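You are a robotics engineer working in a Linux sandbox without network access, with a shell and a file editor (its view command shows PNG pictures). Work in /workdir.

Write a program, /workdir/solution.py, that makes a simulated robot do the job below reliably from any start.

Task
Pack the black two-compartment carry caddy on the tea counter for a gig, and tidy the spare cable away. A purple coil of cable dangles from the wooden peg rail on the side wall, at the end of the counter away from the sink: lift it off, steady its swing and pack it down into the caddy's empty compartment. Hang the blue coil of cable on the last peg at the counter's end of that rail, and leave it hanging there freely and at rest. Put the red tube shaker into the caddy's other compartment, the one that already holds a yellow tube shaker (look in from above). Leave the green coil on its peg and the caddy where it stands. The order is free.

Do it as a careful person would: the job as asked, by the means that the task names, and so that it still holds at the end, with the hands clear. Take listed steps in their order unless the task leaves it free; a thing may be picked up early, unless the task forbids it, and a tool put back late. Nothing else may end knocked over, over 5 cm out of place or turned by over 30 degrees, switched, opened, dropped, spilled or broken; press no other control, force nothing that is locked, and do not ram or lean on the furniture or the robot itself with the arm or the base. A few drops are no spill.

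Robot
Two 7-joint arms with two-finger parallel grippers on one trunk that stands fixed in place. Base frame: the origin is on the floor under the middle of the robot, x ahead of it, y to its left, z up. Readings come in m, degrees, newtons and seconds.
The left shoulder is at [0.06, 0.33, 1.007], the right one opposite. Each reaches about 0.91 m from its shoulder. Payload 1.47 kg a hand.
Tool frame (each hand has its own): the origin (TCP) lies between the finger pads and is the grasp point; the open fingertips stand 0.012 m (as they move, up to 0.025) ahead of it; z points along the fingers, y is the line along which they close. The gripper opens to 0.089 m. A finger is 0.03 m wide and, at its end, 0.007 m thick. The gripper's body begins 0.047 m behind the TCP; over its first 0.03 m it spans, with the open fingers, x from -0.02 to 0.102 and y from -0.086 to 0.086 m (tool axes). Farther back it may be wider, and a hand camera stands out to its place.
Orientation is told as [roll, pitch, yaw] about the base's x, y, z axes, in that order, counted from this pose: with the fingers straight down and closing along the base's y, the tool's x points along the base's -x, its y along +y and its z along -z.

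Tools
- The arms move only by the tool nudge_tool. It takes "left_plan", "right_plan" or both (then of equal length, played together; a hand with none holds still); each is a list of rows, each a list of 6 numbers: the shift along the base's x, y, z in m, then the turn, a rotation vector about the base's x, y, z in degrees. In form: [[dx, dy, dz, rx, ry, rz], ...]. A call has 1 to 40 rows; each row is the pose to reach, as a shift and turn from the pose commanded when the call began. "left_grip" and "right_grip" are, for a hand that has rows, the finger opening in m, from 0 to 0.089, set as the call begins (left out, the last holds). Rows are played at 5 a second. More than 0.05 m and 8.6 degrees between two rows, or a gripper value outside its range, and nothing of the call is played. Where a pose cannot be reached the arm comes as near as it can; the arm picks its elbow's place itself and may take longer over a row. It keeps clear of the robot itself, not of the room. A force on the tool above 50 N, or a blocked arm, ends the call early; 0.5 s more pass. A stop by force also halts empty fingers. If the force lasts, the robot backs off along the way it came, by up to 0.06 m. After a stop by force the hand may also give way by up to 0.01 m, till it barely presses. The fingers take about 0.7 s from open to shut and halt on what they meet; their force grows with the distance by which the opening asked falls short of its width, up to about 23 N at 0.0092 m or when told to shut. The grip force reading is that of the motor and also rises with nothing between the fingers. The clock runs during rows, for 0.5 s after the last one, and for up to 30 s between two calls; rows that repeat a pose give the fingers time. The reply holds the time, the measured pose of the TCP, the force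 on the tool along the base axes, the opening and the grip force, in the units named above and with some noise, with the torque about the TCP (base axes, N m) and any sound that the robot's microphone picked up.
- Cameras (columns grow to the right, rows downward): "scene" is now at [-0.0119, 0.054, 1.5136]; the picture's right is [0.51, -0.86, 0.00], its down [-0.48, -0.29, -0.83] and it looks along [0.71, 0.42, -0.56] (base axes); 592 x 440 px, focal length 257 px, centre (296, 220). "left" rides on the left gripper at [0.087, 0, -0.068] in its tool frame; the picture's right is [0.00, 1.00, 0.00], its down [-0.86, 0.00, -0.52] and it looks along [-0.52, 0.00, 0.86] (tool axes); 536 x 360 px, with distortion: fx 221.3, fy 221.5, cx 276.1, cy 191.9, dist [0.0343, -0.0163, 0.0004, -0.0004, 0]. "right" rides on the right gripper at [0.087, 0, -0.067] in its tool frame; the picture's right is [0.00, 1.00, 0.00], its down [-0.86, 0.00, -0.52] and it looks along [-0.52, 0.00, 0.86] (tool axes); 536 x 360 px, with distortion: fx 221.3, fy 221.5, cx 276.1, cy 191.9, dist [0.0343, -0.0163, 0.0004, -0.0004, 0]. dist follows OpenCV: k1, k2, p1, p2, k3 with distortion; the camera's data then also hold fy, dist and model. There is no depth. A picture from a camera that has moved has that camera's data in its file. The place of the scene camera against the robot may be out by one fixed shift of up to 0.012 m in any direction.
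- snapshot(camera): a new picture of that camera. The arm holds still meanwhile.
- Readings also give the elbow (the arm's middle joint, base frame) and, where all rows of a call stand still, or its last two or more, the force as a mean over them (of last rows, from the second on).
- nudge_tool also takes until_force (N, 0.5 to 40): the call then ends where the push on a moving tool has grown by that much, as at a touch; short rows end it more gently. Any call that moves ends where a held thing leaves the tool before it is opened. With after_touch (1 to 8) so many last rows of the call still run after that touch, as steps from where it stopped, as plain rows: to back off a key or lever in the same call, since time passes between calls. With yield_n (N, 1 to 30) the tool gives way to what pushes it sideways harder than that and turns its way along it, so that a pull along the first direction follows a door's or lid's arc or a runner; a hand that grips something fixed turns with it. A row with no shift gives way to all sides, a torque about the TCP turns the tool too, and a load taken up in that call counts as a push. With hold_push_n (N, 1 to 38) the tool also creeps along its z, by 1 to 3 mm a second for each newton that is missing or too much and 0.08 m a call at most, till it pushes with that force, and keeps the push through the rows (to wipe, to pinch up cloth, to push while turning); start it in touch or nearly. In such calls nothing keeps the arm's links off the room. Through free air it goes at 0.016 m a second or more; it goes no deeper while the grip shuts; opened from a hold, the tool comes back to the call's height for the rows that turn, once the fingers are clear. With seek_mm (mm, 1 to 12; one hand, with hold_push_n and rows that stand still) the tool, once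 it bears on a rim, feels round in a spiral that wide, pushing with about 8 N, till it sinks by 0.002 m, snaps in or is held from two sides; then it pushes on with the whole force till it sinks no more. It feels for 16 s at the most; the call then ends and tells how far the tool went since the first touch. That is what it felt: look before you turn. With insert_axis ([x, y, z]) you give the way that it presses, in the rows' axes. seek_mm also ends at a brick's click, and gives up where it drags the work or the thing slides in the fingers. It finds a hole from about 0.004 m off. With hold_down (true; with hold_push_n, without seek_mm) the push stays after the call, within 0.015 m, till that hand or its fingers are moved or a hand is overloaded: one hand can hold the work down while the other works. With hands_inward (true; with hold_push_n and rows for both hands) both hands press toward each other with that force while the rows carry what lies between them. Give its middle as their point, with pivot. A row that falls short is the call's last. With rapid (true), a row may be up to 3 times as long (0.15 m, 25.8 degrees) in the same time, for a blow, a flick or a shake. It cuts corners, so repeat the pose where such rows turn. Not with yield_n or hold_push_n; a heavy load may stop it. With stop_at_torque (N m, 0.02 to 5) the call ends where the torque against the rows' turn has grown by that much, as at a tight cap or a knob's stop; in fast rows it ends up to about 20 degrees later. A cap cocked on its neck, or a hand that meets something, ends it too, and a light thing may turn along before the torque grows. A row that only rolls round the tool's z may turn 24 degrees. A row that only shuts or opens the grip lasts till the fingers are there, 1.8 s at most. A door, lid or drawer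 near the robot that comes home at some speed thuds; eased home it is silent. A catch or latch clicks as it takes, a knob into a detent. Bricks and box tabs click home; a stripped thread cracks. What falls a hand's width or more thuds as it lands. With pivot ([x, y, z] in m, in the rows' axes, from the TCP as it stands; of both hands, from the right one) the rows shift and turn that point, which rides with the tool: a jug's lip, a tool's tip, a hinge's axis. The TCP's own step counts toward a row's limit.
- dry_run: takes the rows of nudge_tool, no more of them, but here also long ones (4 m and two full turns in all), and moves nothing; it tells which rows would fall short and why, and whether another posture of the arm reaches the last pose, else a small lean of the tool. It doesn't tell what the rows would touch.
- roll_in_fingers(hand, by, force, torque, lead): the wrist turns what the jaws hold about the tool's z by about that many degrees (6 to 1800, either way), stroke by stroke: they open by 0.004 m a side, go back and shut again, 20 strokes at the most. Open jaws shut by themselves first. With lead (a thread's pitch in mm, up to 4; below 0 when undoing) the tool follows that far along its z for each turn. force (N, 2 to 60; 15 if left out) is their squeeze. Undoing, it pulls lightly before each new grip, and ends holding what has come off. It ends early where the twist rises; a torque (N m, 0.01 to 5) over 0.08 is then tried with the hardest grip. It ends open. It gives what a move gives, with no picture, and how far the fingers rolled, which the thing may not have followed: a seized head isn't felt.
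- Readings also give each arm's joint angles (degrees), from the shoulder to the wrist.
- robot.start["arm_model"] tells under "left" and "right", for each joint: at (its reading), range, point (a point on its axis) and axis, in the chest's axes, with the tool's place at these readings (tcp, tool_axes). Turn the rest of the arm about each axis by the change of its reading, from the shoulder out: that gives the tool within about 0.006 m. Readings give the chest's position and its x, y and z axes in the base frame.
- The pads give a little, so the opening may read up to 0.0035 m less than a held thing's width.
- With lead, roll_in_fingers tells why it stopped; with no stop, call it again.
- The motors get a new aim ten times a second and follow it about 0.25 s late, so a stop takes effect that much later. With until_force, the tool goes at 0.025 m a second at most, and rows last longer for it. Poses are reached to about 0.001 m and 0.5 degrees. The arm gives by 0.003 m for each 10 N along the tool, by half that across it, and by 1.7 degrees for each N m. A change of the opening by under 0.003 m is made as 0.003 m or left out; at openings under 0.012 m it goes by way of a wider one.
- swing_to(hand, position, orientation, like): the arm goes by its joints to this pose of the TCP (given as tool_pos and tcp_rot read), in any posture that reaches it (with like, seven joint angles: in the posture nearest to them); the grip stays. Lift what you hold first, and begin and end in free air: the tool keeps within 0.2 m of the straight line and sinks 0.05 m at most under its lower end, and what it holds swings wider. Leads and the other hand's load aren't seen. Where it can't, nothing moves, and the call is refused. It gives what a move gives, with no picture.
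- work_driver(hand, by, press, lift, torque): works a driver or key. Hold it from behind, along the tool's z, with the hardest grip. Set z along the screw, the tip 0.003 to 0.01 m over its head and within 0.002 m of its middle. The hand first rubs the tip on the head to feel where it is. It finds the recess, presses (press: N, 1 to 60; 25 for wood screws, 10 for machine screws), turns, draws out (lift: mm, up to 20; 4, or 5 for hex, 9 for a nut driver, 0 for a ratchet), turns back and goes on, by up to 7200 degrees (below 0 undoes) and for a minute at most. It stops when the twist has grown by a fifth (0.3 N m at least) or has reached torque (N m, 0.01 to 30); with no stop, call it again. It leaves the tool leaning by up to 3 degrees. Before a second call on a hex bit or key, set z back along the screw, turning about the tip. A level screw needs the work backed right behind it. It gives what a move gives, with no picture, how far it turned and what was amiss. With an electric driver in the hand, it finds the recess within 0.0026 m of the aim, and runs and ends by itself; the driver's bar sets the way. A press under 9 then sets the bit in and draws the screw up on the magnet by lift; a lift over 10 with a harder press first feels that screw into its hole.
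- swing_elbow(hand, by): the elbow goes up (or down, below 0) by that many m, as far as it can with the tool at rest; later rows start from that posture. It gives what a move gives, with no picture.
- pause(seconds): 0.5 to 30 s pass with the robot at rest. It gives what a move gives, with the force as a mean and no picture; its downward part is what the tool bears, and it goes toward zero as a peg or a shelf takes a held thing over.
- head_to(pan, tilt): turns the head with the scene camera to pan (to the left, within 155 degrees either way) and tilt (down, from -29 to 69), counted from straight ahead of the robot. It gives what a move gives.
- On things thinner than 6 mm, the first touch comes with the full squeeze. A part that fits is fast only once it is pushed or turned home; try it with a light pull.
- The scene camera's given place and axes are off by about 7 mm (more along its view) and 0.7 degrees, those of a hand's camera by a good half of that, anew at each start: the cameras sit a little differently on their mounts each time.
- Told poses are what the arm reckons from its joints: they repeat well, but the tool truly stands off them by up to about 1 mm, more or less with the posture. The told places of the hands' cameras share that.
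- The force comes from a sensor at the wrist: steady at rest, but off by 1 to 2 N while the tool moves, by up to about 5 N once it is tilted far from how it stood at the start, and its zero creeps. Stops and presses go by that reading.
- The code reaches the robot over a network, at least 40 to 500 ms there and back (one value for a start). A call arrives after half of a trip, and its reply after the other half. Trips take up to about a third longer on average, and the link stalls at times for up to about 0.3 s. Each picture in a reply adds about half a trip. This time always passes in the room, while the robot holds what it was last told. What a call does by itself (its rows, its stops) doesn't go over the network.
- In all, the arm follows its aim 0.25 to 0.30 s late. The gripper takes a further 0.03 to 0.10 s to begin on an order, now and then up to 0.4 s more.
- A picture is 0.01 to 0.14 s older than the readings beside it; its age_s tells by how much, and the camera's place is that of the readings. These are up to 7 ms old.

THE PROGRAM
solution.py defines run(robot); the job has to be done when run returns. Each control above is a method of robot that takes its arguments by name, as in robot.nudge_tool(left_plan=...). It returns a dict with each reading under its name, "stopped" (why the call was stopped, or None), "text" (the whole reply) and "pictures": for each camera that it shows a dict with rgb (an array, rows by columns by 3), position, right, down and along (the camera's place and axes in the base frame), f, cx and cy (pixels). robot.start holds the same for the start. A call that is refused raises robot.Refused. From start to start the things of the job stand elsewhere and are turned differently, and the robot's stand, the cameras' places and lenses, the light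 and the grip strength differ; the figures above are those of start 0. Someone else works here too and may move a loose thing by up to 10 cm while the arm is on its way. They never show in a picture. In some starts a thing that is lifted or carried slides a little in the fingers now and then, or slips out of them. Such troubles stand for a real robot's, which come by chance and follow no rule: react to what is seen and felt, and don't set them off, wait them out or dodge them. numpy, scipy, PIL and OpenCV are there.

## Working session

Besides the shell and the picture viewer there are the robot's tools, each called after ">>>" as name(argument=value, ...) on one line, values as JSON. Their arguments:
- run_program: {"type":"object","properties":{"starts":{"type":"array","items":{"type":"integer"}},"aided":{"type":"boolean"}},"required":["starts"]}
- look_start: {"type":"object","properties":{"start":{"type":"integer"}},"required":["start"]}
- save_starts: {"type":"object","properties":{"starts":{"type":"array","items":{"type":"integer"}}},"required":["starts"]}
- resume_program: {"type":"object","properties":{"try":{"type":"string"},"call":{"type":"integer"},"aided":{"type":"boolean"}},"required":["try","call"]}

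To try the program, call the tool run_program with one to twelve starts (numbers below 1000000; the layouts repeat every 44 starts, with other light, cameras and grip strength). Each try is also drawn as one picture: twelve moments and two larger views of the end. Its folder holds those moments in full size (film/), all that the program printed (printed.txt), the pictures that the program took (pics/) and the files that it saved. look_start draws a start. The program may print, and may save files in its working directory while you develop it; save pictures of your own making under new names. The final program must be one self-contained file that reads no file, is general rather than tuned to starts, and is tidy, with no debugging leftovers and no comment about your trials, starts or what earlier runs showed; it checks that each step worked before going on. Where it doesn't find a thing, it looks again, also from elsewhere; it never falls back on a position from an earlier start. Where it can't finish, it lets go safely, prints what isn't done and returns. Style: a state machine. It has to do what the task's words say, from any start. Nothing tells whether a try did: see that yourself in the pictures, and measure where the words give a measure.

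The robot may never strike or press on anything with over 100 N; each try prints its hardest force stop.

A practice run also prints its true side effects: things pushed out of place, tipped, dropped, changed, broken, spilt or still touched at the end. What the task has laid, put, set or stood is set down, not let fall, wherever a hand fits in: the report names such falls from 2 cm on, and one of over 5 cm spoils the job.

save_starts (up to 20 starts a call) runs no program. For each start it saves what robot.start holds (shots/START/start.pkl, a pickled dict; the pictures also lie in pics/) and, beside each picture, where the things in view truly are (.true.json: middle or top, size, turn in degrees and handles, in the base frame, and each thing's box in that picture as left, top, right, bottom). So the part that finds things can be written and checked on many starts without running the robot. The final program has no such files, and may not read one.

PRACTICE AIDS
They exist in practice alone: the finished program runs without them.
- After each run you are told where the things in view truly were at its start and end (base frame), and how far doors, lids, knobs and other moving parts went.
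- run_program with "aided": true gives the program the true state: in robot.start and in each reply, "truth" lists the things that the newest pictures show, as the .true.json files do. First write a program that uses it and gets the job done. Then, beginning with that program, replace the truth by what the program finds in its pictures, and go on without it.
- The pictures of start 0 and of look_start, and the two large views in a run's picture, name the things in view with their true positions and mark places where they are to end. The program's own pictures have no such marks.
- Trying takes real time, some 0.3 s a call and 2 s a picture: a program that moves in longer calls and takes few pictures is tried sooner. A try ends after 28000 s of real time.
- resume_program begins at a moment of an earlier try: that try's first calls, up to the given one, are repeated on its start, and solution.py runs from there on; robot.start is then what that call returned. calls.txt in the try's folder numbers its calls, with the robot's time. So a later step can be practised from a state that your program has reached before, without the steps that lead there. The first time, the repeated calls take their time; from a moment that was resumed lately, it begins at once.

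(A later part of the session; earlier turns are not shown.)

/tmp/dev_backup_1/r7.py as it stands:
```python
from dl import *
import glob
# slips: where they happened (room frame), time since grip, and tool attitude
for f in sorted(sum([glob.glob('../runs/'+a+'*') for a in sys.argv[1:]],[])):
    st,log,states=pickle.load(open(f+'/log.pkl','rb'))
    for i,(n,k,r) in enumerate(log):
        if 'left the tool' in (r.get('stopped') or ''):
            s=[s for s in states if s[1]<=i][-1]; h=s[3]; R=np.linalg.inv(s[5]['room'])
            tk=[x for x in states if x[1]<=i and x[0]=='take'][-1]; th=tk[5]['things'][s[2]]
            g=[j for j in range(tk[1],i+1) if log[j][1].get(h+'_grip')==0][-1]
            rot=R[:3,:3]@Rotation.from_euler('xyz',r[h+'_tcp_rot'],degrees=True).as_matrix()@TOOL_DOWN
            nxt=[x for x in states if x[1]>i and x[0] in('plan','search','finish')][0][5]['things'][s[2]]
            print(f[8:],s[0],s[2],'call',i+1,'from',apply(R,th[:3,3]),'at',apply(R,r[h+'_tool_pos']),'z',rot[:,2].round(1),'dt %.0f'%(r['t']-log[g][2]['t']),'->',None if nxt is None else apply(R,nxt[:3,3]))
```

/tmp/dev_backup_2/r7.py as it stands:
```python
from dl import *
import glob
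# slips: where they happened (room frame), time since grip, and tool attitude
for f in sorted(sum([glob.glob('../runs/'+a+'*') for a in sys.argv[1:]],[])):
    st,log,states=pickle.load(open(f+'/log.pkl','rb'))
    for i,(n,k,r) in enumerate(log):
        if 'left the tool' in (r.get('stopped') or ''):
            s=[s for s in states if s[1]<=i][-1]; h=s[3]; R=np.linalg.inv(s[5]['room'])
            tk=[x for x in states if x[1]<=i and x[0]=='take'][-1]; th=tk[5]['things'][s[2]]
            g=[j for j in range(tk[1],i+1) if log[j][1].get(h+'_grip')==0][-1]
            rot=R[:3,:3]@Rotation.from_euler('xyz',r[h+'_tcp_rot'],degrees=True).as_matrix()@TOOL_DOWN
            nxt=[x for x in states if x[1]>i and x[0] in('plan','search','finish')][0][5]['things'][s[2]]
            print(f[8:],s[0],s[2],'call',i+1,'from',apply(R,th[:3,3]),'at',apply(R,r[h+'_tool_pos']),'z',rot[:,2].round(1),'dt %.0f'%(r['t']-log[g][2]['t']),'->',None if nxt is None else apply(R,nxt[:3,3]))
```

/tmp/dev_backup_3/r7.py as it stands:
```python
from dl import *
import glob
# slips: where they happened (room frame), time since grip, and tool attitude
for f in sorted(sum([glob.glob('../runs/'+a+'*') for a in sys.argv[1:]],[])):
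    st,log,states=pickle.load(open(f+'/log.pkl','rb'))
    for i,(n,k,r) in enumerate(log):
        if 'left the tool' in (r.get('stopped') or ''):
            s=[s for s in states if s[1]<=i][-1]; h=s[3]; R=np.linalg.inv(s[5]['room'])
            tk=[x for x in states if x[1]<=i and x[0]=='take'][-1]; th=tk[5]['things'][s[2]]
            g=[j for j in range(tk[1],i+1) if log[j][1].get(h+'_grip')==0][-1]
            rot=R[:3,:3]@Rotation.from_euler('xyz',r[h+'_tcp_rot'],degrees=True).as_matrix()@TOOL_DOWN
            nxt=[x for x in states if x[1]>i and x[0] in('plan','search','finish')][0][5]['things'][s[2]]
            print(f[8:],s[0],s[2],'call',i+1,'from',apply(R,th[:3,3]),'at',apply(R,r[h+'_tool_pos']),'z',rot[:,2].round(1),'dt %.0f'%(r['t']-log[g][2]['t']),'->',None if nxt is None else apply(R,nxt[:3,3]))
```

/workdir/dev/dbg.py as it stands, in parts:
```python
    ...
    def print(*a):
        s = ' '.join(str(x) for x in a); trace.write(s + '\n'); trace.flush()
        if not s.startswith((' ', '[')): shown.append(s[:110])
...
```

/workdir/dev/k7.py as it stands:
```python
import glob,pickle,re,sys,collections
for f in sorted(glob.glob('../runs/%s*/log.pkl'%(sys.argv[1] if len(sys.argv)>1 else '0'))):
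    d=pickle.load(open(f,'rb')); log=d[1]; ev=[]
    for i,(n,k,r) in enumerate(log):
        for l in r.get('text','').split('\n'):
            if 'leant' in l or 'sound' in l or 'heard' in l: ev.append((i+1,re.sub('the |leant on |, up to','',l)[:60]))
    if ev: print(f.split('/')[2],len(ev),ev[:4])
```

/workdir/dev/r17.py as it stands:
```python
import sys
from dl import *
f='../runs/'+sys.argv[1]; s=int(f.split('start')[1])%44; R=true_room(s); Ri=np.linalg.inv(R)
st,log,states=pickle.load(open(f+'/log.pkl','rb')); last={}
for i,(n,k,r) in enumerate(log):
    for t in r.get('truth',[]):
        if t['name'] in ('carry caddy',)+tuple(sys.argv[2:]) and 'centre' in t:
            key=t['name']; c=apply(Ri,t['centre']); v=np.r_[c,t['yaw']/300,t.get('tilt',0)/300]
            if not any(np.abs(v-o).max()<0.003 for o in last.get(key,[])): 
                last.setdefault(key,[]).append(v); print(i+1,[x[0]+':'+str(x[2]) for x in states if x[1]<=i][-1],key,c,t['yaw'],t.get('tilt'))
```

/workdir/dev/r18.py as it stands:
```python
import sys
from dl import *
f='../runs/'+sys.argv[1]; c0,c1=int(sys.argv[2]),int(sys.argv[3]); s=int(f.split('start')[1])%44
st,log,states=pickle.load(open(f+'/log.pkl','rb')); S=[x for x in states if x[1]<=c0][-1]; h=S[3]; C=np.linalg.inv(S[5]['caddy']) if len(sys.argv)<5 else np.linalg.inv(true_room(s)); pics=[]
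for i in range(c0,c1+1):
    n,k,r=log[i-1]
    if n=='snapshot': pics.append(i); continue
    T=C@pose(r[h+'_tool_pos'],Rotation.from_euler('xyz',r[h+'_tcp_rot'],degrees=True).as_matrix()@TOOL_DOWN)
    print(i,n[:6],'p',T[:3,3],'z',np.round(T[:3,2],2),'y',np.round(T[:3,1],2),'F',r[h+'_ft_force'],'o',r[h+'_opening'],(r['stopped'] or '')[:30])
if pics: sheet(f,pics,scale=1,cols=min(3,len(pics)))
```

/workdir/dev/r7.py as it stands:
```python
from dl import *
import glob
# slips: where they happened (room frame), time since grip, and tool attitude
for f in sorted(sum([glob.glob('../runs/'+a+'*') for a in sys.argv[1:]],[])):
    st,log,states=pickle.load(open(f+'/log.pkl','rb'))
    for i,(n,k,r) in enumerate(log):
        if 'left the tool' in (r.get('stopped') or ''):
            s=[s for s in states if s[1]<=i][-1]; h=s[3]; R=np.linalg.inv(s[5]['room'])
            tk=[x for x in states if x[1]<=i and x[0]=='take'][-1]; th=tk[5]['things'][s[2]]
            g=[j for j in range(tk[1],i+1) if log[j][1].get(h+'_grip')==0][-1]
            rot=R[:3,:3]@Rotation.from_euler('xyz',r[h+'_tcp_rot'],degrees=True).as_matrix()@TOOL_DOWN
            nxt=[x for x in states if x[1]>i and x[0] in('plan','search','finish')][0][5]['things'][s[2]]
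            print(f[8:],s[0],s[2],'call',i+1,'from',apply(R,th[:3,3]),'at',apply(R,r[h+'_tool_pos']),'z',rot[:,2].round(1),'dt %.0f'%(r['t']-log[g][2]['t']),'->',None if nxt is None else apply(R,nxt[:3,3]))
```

View /tmp/m.png

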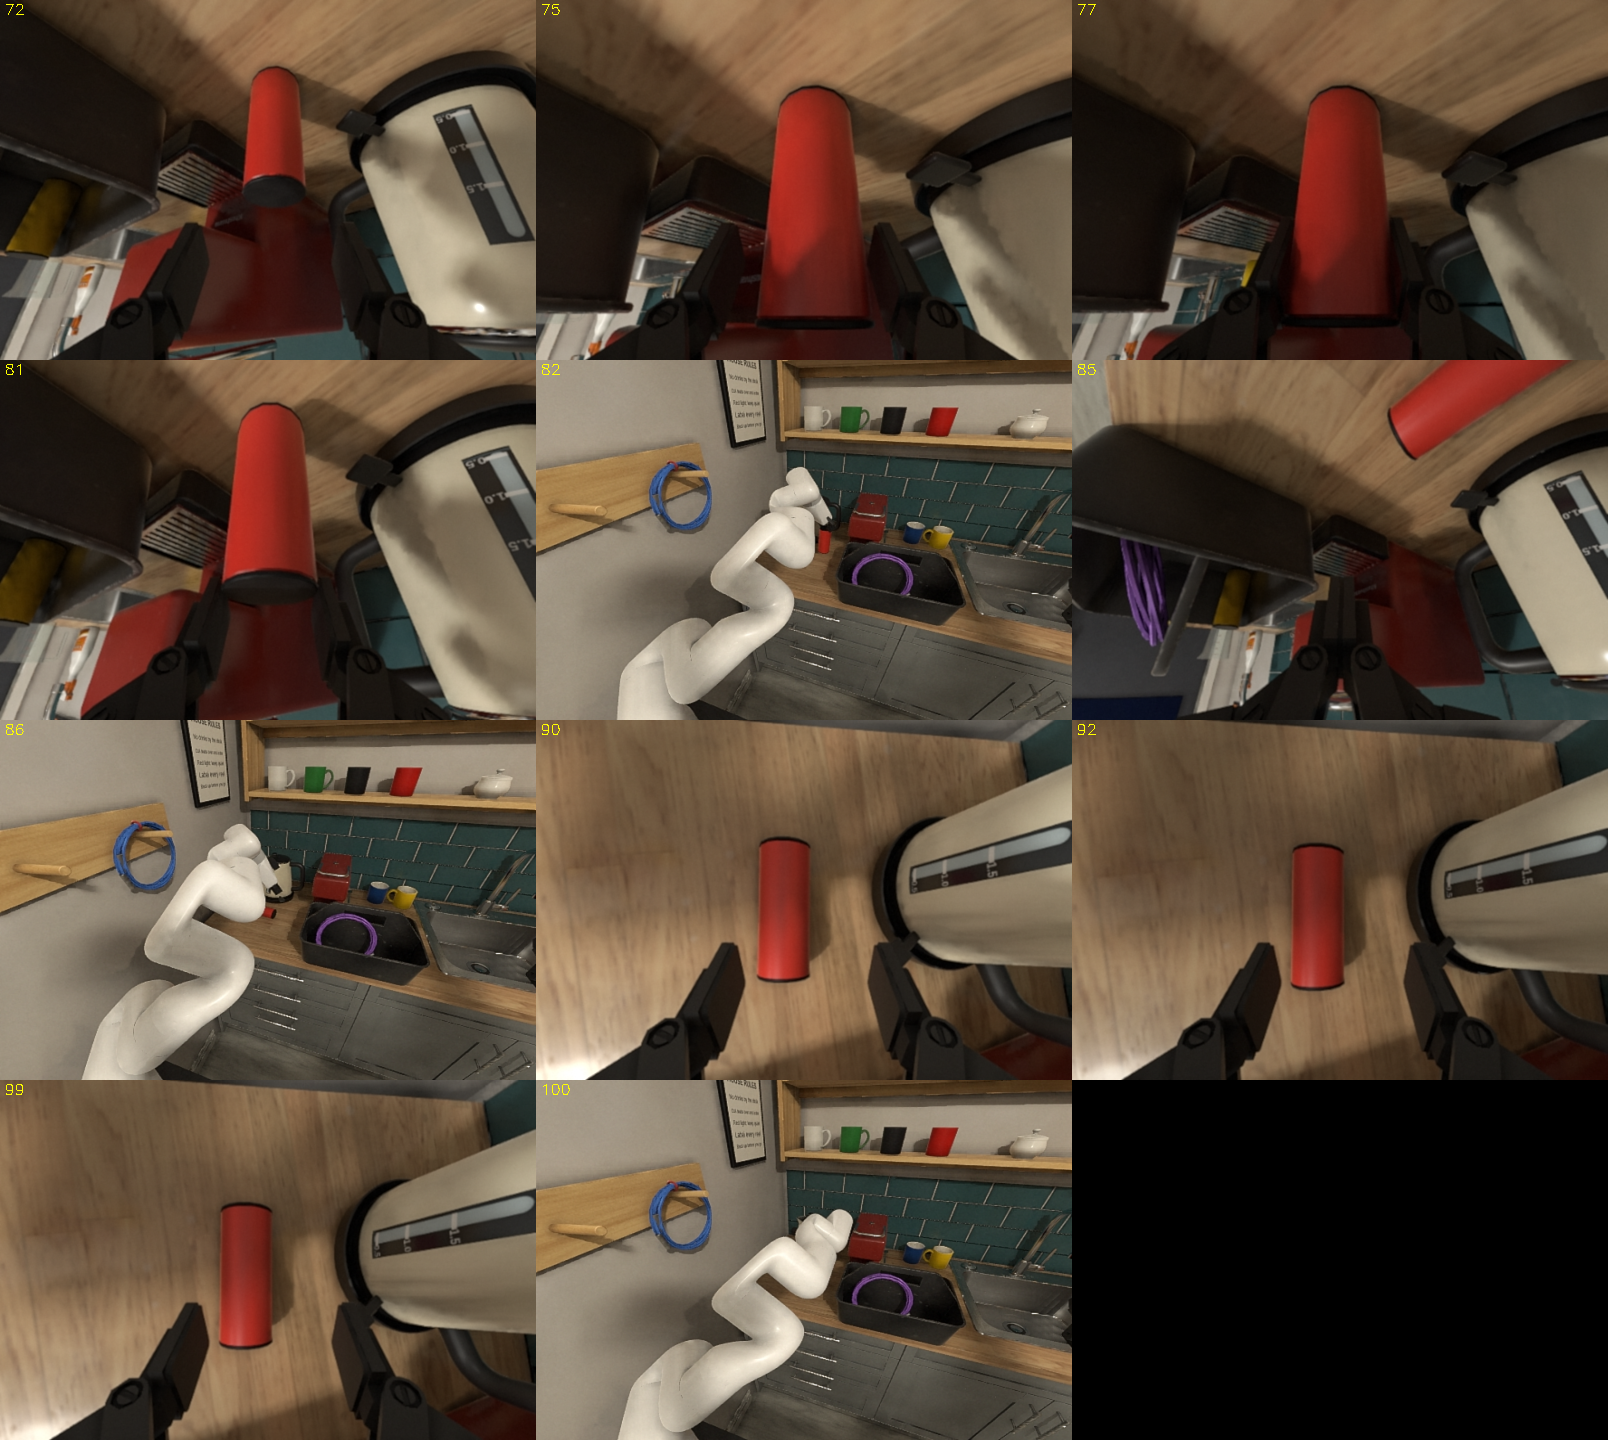

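```bash
cd /workdir/dev; python - <<'E'
import glob,re
import numpy as np
for f in sorted(glob.glob('../runs/01[2-9]*/trace.txt')):
    name=None; out=[]
    for l in open(f):
        m=re.match(r'\s+plan (\w+)',l)
        if m: name=m.group(1)
        if l.startswith('['): state=l[1:].split()[0]
        m=re.match(r'\s+in hand \[(.*?)\] \[(.*?)\]',l)
        if m:
            s=np.array(m.group(1).split(),float); r=np.array(m.group(2).split(),float)
            if np.linalg.norm(s)>9 or np.linalg.norm(r)>9: out.append((name,state,s.tolist(),r.tolist()))
        if 'left the tool' in l or 'fingers are empty' in l: out.append((name,state,'OUT'))
    if out: print(f[8:-10],out)
E
python r7.py 012 013 014 015 016 017 019 2>&1 | tail -20; ls ../runs | cut -d_ -f1 | uniq -c | tr '\n' ' '
```

```text
013_start0 [('red', 'steady', [4.0, -0.0, -9.0], [0.0, 5.0, 0.0]), ('red', 'carry', [4.0, 0.0, -9.0], [0.0, 5.0, -0.0]), ('red', 'carry', [8.0, 0.0, -7.0], [-0.0, 6.0, 0.0])]
013_start1 [('red', 'steady', [8.0, 0.0, -6.0], [0.0, 3.0, 0.0])]
013_start10 [('blue', 'steady', [0.0, 1.0, 10.0], [-2.0, -4.0, 0.0]), ('blue', 'carry', [-1.0, 2.0, 10.0], [-5.0, -5.0, 0.0])]
013_start2 [('blue', 'carry', [1.0, -3.0, 12.0], [-2.0, -8.0, -0.0]), ('red', 'carry', [9.0, -0.0, -3.0], [0.0, 6.0, 0.0])]
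013_start3 [('purple', 'steady', [7.0, 6.0, 1.0], [0.0, 6.0, 0.0]), ('purple', 'carry', [8.0, 6.0, -0.0], [1.0, 5.0, 0.0]), ('blue', 'carry', [9.0, 1.0, 2.0], [-1.0, -4.0, 0.0]), ('red', 'take', 'OUT'), ('red', 'carry', [9.0, 0.0, -6.0], [-0.0, 5.0, -0.0])]
013_start40 [('red', 'carry', [9.0, -0.0, 5.0], [-0.0, 4.0, 0.0]), ('red', 'carry', 'OUT'), ('red', 'carry', 'OUT')]
014_start48 [('purple', 'carry', [9.0, 5.0, -5.0], [6.0, 4.0, 4.0])]
014_start50 [('red', 'carry', [7.0, 0.0, -7.0], [-0.0, 2.0, -0.0])]
014_start51 [('blue', 'carry', [-2.0, -4.0, 11.0], [-5.0, -10.0, -0.0]), ('red', 'steady', [5.0, -0.0, -8.0], [0.0, 4.0, 0.0]), ('red', 'carry', 'OUT'), ('red', 'take', 'OUT')]
014_start52 [('purple', 'steady', [2.0, -1.0, 8.0], [11.0, -4.0, 7.0])]
014_start55 [('purple', 'steady', [10.0, -9.0, 2.0], [-3.0, 4.0, -2.0])]
014_start56 [('purple', 'carry', [-5.0, -3.0, 11.0], [-7.0, -6.0, -4.0]), ('blue', 'steady', [-5.0, -3.0, 13.0], [-7.0, -13.0, 0.0]), ('blue', 'carry', 'OUT')]
014_start57 [('purple', 'steady', [2.0, -8.0, 8.0], [1.0, 6.0, 0.0]), ('red', 'carry', [3.0, 0.0, -10.0], [0.0, 6.0, -0.0])]
014_start61 [('blue', 'steady', [9.0, -1.0, 3.0], [0.0, -5.0, 0.0]), ('blue', 'carry', [9.0, -1.0, 3.0], [-0.0, -4.0, -0.0]), ('red', 'steady', [9.0, 0.0, 7.0], [-0.0, 2.0, -0.0])]
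014_start75 [('blue', 'carry', [-6.0, -3.0, 2.0], [-2.0, -9.0, 0.0]), ('red', 'carry', [9.0, -0.0, 1.0], [0.0, 4.0, 0.0])]
014_start79 [('blue', 'steady', [7.0, 7.0, 10.0], [0.0, -0.0, -0.0]), ('red', 'carry', [9.0, -0.0, -3.0], [-0.0, 4.0, -0.0])]
016_start100 [('purple', 'steady', [11.0, -7.0, -3.0], [-5.0, 3.0, -3.0])]
016_start116 [('purple', 'steady', [5.0, 9.0, 3.0], [0.0, 2.0, 0.0]), ('blue', 'steady', [-1.0, 6.0, 7.0], [-3.0, -4.0, -0.0]), ('blue', 'carry', [-1.0, 6.0, 9.0], [-4.0, -5.0, 0.0]), ('red', 'steady', [0.0, -0.0, 10.0], [0.0, 11.0, 0.0]), ('red', 'carry', [9.0, -0.0, -8.0], [0.0, -2.0, -0.0])]
016_start14 [('red', 'carry', [9.0, 0.0, -5.0], [-0.0, 7.0, 0.0]), ('red', 'carry', [-10.0, -0.0, 1.0], [-0.0, -6.0, 0.0]), ('red', 'carry', [9.0, 0.0, -6.0], [0.0, 7.0, -0.0]), ('red', 'carry', [-9.0, -0.0, -1.0], [-0.0, -6.0, 0.0]), ('red', 'carry', [9.0, -0.0, -6.0], [0.0, 7.0, -0.0]), ('red', 'carry', [-9.0, -0.0, -1.0], [-0.0, -7.0, -0.0])]
016_start15 [('purple', 'steady', [11.0, 6.0, 1.0], [4.0, 4.0, 3.0]), ('red', 'carry', [10.0, 0.0, -6.0], [0.0, 7.0, -0.0])]
016_start16 [('purple', 'steady', [10.0, 5.0, -0.0], [5.0, 4.0, 3.0]), ('red', 'steady', [5.0, -0.0, -8.0], [-0.0, -2.0, -0.0]), ('red', 'carry', 'OUT')]
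016_start18 [('purple', 'steady', [8.0, 10.0, 3.0], [1.0, 0.0, 0.0]), ('blue', 'steady', [-5.0, -2.0, 13.0], [-7.0, -7.0, 0.0]), ('red', 'steady', [6.0, 0.0, -10.0], [0.0, 2.0, -0.0]), ('red', 'carry', [9.0, -0.0, 1.0], [0.0, -1.0, 0.0])]
016_start19 [('blue', 'steady', [1.0, 3.0, -4.0], [6.0, -7.0, -0.0]), ('red', 'steady', [11.0, -0.0, 4.0], [0.0, 2.0, 0.0])]
016_start21 [('purple', 'steady', [5.0, 9.0, 4.0], [-3.0, 6.0, -2.0]), ('blue', 'steady', [-0.0, -2.0, 13.0], [-5.0, -7.0, -0.0])]
016_start22 [('purple', 'steady', [8.0, 8.0, 3.0], [2.0, 5.0, 1.0]), ('blue', 'steady', [1.0, 6.0, 9.0], [-3.0, -5.0, 0.0]), ('blue', 'carry', [1.0, 2.0, -13.0], [8.0, -3.0, 1.0]), ('red', 'steady', [9.0, 0.0, -4.0], [0.0, 7.0, 0.0]), ('red', 'carry', [10.0, -0.0, -6.0], [0.0, 1.0, -0.0])]
016_start4 [('purple', 'steady', [10.0, 8.0, -0.0], [5.0, 4.0, 3.0]), ('purple', 'carry', [-3.0, 0.0, 11.0], [-7.0, 5.0, -3.0]), ('blue', 'steady', [-3.0, -2.0, 9.0], [-3.0, -7.0, -0.0]), ('blue', 'steady', [-3.0, -2.0, 9.0], [-2.0, -7.0, 0.0]), ('blue', 'carry', [5.0, 6.0, 5.0], [0.0, -6.0, 0.0]), ('red', 'take', 'OUT'), ('red', 'carry', [11.0, -0.0, -7.0], [-0.0, 4.0, -0.0])]
016_start84 [('purple', 'steady', [5.0, 7.0, -7.0], [3.0, -2.0, 2.0]), ('purple', 'carry', [-8.0, 1.0, 13.0], [-9.0, 5.0, -5.0]), ('blue', 'steady', [1.0, 7.0, -5.0], [5.0, -8.0, 0.0])]
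016_start93 [('purple', 'steady', [9.0, -8.0, -2.0], [-0.0, 5.0, -0.0])]
017_start26 [('red', 'carry', 'OUT')]
017_start4 [('red', 'lower', 'OUT'), ('red', 'carry', 'OUT'), ('red', 'take', 'OUT')]
019_start34 [('red', 'steady', [22.0, -0.0, 22.0], [-0.0, -0.0, -0.0]), ('red', 'carry', 'OUT')]
019_start35 [('red', 'steady', [17.0, -0.0, 5.0], [0.0, 14.0, -0.0])]
012_start1 take red call 77 from [ 0.37  -0.078  0.97 ] at [ 0.352 -0.083  1.065] z [ 0.8  0.2 -0.5] dt 4 -> [ 0.387 -0.077  0.97 ]
012_start1 carry red call 100 from [ 0.408 -0.072  0.97 ] at [ 0.301 -0.732  1.082] z [0.7 0.7 0. ] dt 30 -> [ 0.376 -0.629  0.933]
013_start3 take red call 74 from [ 0.361 -0.251  0.97 ] at [ 0.343 -0.246  1.075] z [ 0.7 -0.2 -0.7] dt 4 -> [ 0.358 -0.233  0.97 ]
013_start40 carry red call 104 from [ 0.176 -0.128  0.97 ] at [ 0.235 -0.222  1.195] z [ 0.6  0.2 -0.7] dt 18 -> [ 0.363 -0.159  0.933]
013_start40 carry red call 120 from [ 0.364 -0.159  0.933] at [ 0.275 -0.182  1.03 ] z [ 0.3 -0.1 -1. ] dt 14 -> [ 0.353 -0.222  0.933]
014_start51 carry red call 81 from [ 0.377 -0.107  0.97 ] at [ 0.303 -0.261  1.131] z [ 0.3  0.2 -0.9] dt 17 -> [ 0.261 -0.094  0.933]
014_start51 take red call 98 from [ 0.301 -0.064  0.933] at [ 0.303 -0.128  0.983] z [-0.   0.5 -0.9] dt 4 -> [ 0.304 -0.054  0.933]
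014_start56 carry blue call 52 from [ 0.229 -0.102  0.921] at [-0.092 -0.117  1.355] z [ 0.1  1.  -0.2] dt 20 -> None
Traceback (most recent call last):
  File "/workdir/dev/r7.py", line 5, in <module>
    st,log,states=pickle.load(open(f+'/log.pkl','rb'))
                              ~~~~^^^^^^^^^^^^^^^^^^^
FileNotFoundError: [Errno 2] No such file or directory: '../runs/015_start56/log.pkl'
      1 002       1 005       1 006       1 007       1 008       2 009       8 010       2 011       4 012       6 013      12 014       1 015      12 016      12 017       1 018      12 019 
```

```bash
cd /workdir; grep "" runs/019_start38/trace.txt | sed -n '/plan red/,$p' | cut -c1-130 | tr '\n' ';' | cut -c1-5000; echo; echo; grep "" runs/019_start37/trace.txt | head -40 | cut -c1-130 | tr '\n' ';'; echo; echo;  grep "" runs/019_start93/trace.txt | head -50 | cut -c1-130 | tr '\n' ';'; echo; python dev/k7.py 019 2>&1 | tail -5
```

```text
   plan red None inf 0;   detour 2.13 0.18 left left;[approach t=292 call 101];   approach [-16.  -3.   0.];   approach [-0. -0.  0.];[take t=333 call 107];   there 0.73 0.97;   width 0.048;[steady t=349 call 114];   in hand [-0.  0. -4.] [ 0.  1. -0.];   caddy [ 3. -5.  0.] -0.0 0.81 0.85;[carry t=351 call 117] cpu 151 mem 339;   in hand [-1. -0. -1.] [-0.  0. -0.];[lower t=358 call 119];   lower True 0.0005 0 [0.  0.3 0.3];[release t=363 call 121];   out 0.7 0.0761;   rest [ 4.  3. -1.] False;   rest [ 0. -0.  0.] False;[choose t=374 call 127] cpu 159 mem 339;[plan t=374 call 127];   plan red left 2.13 0;[approach t=374 call 127];   approach [-2.  1.  0.];[take t=413 call 130];   there 0.72 0.96;   width 0.048;[steady t=429 call 137];   in hand [ 0. -0. -0.] [-0. -0. -0.];   caddy [ 4. -5.  0.] -1.0 0.81 0.77;[carry t=430 call 140] cpu 198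 mem 339;   in hand: not seen;[lower t=443 call 143];lower (red): stopped in row 5 (left hand): the force on the tool changed by as much as was asked; the commanded pose now lies on t;[recover t=447 call 145];[steady t=447 call 145];   in hand: not seen;[carry t=449 call 148] cpu 206 mem 339;   in hand: not seen;[lower t=455 call 150];lower (red): stopped in row 5 (left hand): the force on the tool changed by as much as was asked; the commanded pose now lies on t;[recover t=459 call 152];[steady t=459 call 152];   in hand: not seen;[carry t=461 call 155] cpu 211 mem 339;   in hand [ 0. -0. -0.] [ 0. -0.  0.];[lower t=471 call 159];   lower True 0.0001 0 [-0.1  0.2  0.1];[release t=476 call 161];   out 0.7 0.0761;   rest [ 0.  1. -0.] False;[choose t=484 call 165] cpu 217 mem 339;[plan t=484 call 165];   plan red left 2.13 0;[approach t=484 call 165];   approach [-0. -0.  0.];[take t=517 call 168];   there 0.7 0.96;   width 0.048;[steady t=533 call 175];   in hand [ 1.  0. -1.] [-0. -1.  0.];   caddy [ 3. -5.  0.] -0.0 0.82 0.89;[carry t=534 call 178] cpu 251 mem 339;   in hand: not seen;[lower t=547 call 182];lower (red): stopped in row 5 (left hand): the force on the tool changed by as much as was asked; the commanded pose now lies on t;[recover t=551 call 184];[steady t=551 call 184];   in hand: not seen;[carry t=553 call 187] cpu 259 mem 339;   in hand: not seen;[lower t=558 call 189];lower (red): stopped in row 5 (left hand): the force on the tool changed by as much as was asked; the commanded pose now lies on t;[recover t=563 call 191];[steady t=563 call 191];   in hand: not seen;[carry t=565 call 194] cpu 263 mem 344;   in hand [0. 0. 0.] [ 0.  0. -0.];[lower t=576 call 198];   lower True 0.0001 0 [ 0.   0.1 -0.1];[release t=582 call 200];   out 0.7 0.0761;   rest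 [ 0.  2. -0.] False;[choose t=590 call 204] cpu 270 mem 348;[plan t=590 call 204];   plan red left 2.13 0;[approach t=590 call 204];   approach [ 0. -0.  0.];[take t=618 call 207];   there 0.7 0.96;   width 0.048;[steady t=632 call 214];   in hand [ 1. -0. -1.] [-0. -1. -0.];   caddy [ 2. -4.  0.] 0.0 0.82 0.94;[carry t=634 call 217] cpu 298 mem 348;   in hand: not seen;[lower t=645 call 220];lower (red): stopped in row 5 (left hand): the force on the tool changed by as much as was asked; the commanded pose now lies on t;[recover t=649 call 222];[steady t=649 call 222];   in hand: not seen;[carry t=651 call 225] cpu 305 mem 356;   in hand: not seen;[lower t=656 call 227];lower (red): stopped in row 5 (left hand): the force on the tool changed by as much as was asked; the commanded pose now lies on t;[recover t=661 call 229];[steady t=661 call 229];   in hand: not seen;[carry t=662 call 232] cpu 310 mem 360;   in hand [ 0.  0. -0.] [ 0.  0. -0.];[lower t=671 call 235];   lower True 0.0011 0 [-0.1  0.4 -0.2];[release t=676 call 237];   out 0.4 0.0761;   rest [ 1.  2. -1.] False;[choose t=684 call 241] cpu 315 mem 363;[plan t=684 call 241];   plan red left 2.13 0;[approach t=684 call 241];   approach [ 0. -0.  0.];[take t=712 call 244];   there 0.75 0.95;   width 0.048;[steady t=727 call 251];   in hand [0. 0. 0.] [0. 1. 0.];   caddy [ 4. -5.  0.] -1.0 0.81 0.8;[carry t=728 call 254] cpu 342 mem 363;   in hand [-1.  0.  3.] [-0.  2. -0.];[lower t=740 call 258];   lower True 0.0003 -0.0 [-0.3  0.2 -0.1];[release t=749 call 261];   out 0.7 0.06;   out 0.9 0.06;   out 0.8 0.06;   rest [ 1.  1. -4.] True;   rest [-0.  0.  0.] True;[choose t=764 call 269] cpu 352 mem 374;[inspect t=764 call 269];[choose t=778 call 274] cpu 358 mem 389;[finish t=778 call 274] cpu 358 mem 389;done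;


[orient t=0 call 0];[survey t=0 call 0];   caddy [-1. -1.  0.] 1.0 0.87 1.0;[choose t=27 call 8] cpu 30 mem 312;[plan t=27 call 8];   plan purple right 0.34 0;[approach t=27 call 8];   approach [11. 12. -5.];   approach [ 0. -0.  1.];[take t=75 call 14];take (purple): stopped in row 10 (right hand): the force on the tool changed by as much as was asked; the commanded pose now lies ;[recover t=87 call 17];[choose t=89 call 20] cpu 61 mem 343;[plan t=89 call 20];   plan purple right 1.26 0;[approach t=89 call 20];   approach [ 0.  1. -0.];[take t=113 call 23];   there 0.41 0.54;   width 0.0282;[steady t=131 call 29];   in hand [-2.  1.  2.] [-1. -1. -1.];[carry t=132 call 32] cpu 81 mem 343;   in hand [-2.  2.  1.] [-2. -1. -1.];[lower t=148 call 34];   lower True -0.009 0.0 [ 0.   0.5 -2.1];[release t=157 call 36];   out 2.4 0.064;   out 2.3 0.064;   rest [ 16. -12. -11.] True;   rest [-0.  0.  0.] True;[choose t=168 call 43] cpu 90 mem 343;[plan t=168 call 43];   plan blue right 0.05 0;[approach t=168 call 43];   approach [-2.  4.  0.];   approach [ 0. -0.  0.];[take t=190 call 49];   there 0.32 0.6;   width 0.0259;

[orient t=0 call 0];[survey t=0 call 0];   caddy [ 0. -0.  0.] -1.0 0.87 0.9;[choose t=32 call 10] cpu 31 mem 318;[plan t=32 call 10];   plan purple left 3.3 0;[approach t=32 call 10];   approach [11. 19.  8.];   approach [-2.  1. -1.];[take t=88 call 18];   there 0.5 0.51;   width 0.0251;[steady t=107 call 24];   in hand [-1. -1.  2.] [ 1. -1.  1.];   caddy [-3.  3.  0.] 1.0 0.89 0.91;[carry t=108 call 27] cpu 58 mem 319;   in hand [ 2.  0. -2.] [-1.  3. -1.];[lower t=133 call 33];   lower True 0.0286 0.003 [ 2.  -1.6 -0.4];   lower True 0.02 0.003 [ 2.  -1.8 -0.5];   lower True 0.0185 0.003 [ 1.8 -1.7 -0.6];[release t=144 call 37];   out 2.3 0.0555;   out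 2.1 0.0555;   rest [ 200. -156.  -78.] False;   rest [ 0. -0.  0.] False;[choose t=156 call 44] cpu 70 mem 323;[plan t=156 call 44];   plan purple None inf 0;   detour 3.14 inf None right;   plan purple None inf 1;   detour 2.85 inf None right;   plan purple None inf 2;   detour 2.67 inf None left;no arm reaches the purple thing with a grasp that is of use;[choose t=156 call 44] cpu 96 mem 323;[search t=156 call 44];[choose t=211 call 55] cpu 111 mem 363;[plan t=211 call 55];   plan blue left 0.0 0;[approach t=211 call 55];   approach [-1. -0.  0.];[take t=230 call 59];   there 0.32 0.67;   width 0.0281;[approach t=248 call 66];   approach [-0.  0.  0.];[take t=255 call 69];   there 0.36 0.67;   width 0.0228;
```

```bash
cd /workdir/dev; python r18.py 019_start38 140 150; cp /tmp/m.png /tmp/m1.png; python r18.py 019_start93 33 44; cp /tmp/m.png /tmp/m2.png; python r18.py 019_start37 10 25 room; python r17.py 019_start38 'tube shaker' | tail -5
```

```text
141 nudge_ p [0.04  0.282 0.238] z [ 0.42  0.36 -0.84] y [-0.01  0.92  0.39] F [0.1, 0.4, -1.0] o 0.048 
142 nudge_ p [0.064 0.118 0.259] z [ 0.54 -0.04 -0.84] y [0.46 0.85 0.26] F [0.2, 0.3, -0.9] o 0.048 
144 nudge_ p [0.07  0.121 0.227] z [ 0.46 -0.08 -0.88] y [0.48 0.86 0.18] F [-0.4, 0.2, 0.3] o 0.048 stopped in row 5 (left hand): 
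145 nudge_ p [0.064 0.117 0.258] z [ 0.54 -0.04 -0.84] y [0.47 0.85 0.25] F [-0.1, 0.1, -1.1] o 0.048 
146 pause p [0.064 0.117 0.258] z [ 0.54 -0.04 -0.84] y [0.47 0.85 0.25] F [0.0, 0.2, -1.2] o 0.048 
149 nudge_ p [0.065 0.117 0.259] z [ 0.55 -0.03 -0.84] y [0.46 0.84 0.27] F [-0.1, 0.2, -0.8] o 0.048 
34 nudge_ p [-0.127 -0.054  0.2  ] z [-0.59  0.72 -0.37] y [ 0.52 -0.01 -0.85] F [0.9, -1.8, 1.1] o 0.0236 
35 nudge_ p [-0.127 -0.054  0.198] z [-0.58  0.72 -0.37] y [ 0.52 -0.01 -0.85] F [2.0, -1.6, -0.4] o 0.0236 stopped in row 3 (left hand): 
36 nudge_ p [-0.127 -0.054  0.189] z [-0.59  0.72 -0.37] y [ 0.52 -0.01 -0.85] F [2.0, -1.8, -0.5] o 0.0236 stopped in row 5 (left hand): 
37 nudge_ p [-0.127 -0.053  0.188] z [-0.58  0.72 -0.37] y [ 0.52 -0.02 -0.86] F [1.8, -1.7, -0.6] o 0.0236 stopped in row 4 (left hand): 
38 nudge_ p [-0.127 -0.053  0.188] z [-0.58  0.73 -0.37] y [ 0.52 -0.02 -0.86] F [2.0, -1.8, 1.8] o 0.0555 
39 nudge_ p [-0.104 -0.083  0.203] z [-0.58  0.73 -0.37] y [ 0.52 -0.02 -0.86] F [2.0, -2.0, 2.0] o 0.0555 
40 nudge_ p [-0.078 -0.115  0.209] z [-0.58  0.73 -0.36] y [ 0.52 -0.01 -0.85] F [2.0, -1.6, 1.8] o 0.0555 
41 pause p [-0.078 -0.115  0.209] z [-0.58  0.73 -0.36] y [ 0.52 -0.01 -0.85] F [2.0, -1.7, 1.9] o 0.0555 
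43 pause p [-0.078 -0.115  0.209] z [-0.58  0.73 -0.36] y [ 0.52 -0.01 -0.85] F [1.9, -1.8, 1.9] o 0.0555 
10 nudge_ p [-0.005 -0.168  1.308] z [ 0.2   0.98 -0.08] y [ 0.48 -0.17 -0.86] F [-1.9, -0.2, -1.8] o 0.0518 
11 nudge_ p [ 0.006 -0.048  1.206] z [0.41 0.88 0.24] y [ 0.5   0.   -0.86] F [-2.3, -0.4, -1.4] o 0.0518 
13 nudge_ p [ 0.002 -0.029  1.202] z [0.44 0.86 0.25] y [ 0.5  -0.   -0.87] F [-1.9, 0.4, -2.4] o 0.0518 
15 nudge_ p [0.043 0.047 1.223] z [0.44 0.87 0.25] y [ 0.5  -0.01 -0.87] F [-2.1, -0.2, -2.0] o 0.0518 stopped in row 10 (right hand)
16 nudge_ p [0.043 0.047 1.223] z [0.44 0.87 0.25] y [ 0.5  -0.01 -0.87] F [-2.2, -0.1, -2.0] o 0.0518 
17 nudge_ p [ 0.003 -0.029  1.202] z [0.44 0.86 0.25] y [ 0.5  -0.   -0.87] F [-2.1, -0.2, -2.2] o 0.0518 
18 pause p [ 0.003 -0.03   1.202] z [0.44 0.86 0.25] y [ 0.5   0.   -0.87] F [-2.2, 0.0, -2.1] o 0.0518 
21 nudge_ p [ 0.003 -0.03   1.202] z [0.44 0.86 0.25] y [ 0.5  -0.   -0.87] F [-2.1, -0.1, -2.1] o 0.0518 
22 nudge_ p [ 0.003 -0.031  1.202] z [0.43 0.87 0.24] y [ 0.5  -0.   -0.87] F [-2.2, -0.2, -2.0] o 0.0518 
24 nudge_ p [0.043 0.047 1.223] z [0.44 0.87 0.24] y [ 0.5  -0.01 -0.87] F [-2.8, -0.8, -2.2] o 0.0518 
257 carry:red tube shaker [ 0.304 -0.277  1.116] -165.0 12
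259 lower:red tube shaker [ 0.304 -0.277  1.054] -166.0 5
260 lower:red tube shaker [ 0.304 -0.278  1.004] -166.0 0
261 lower:red tube shaker [ 0.304 -0.278  0.974] -166.0 1
262 release:red tube shaker [ 0.304 -0.277  0.974] -166.0 0
```

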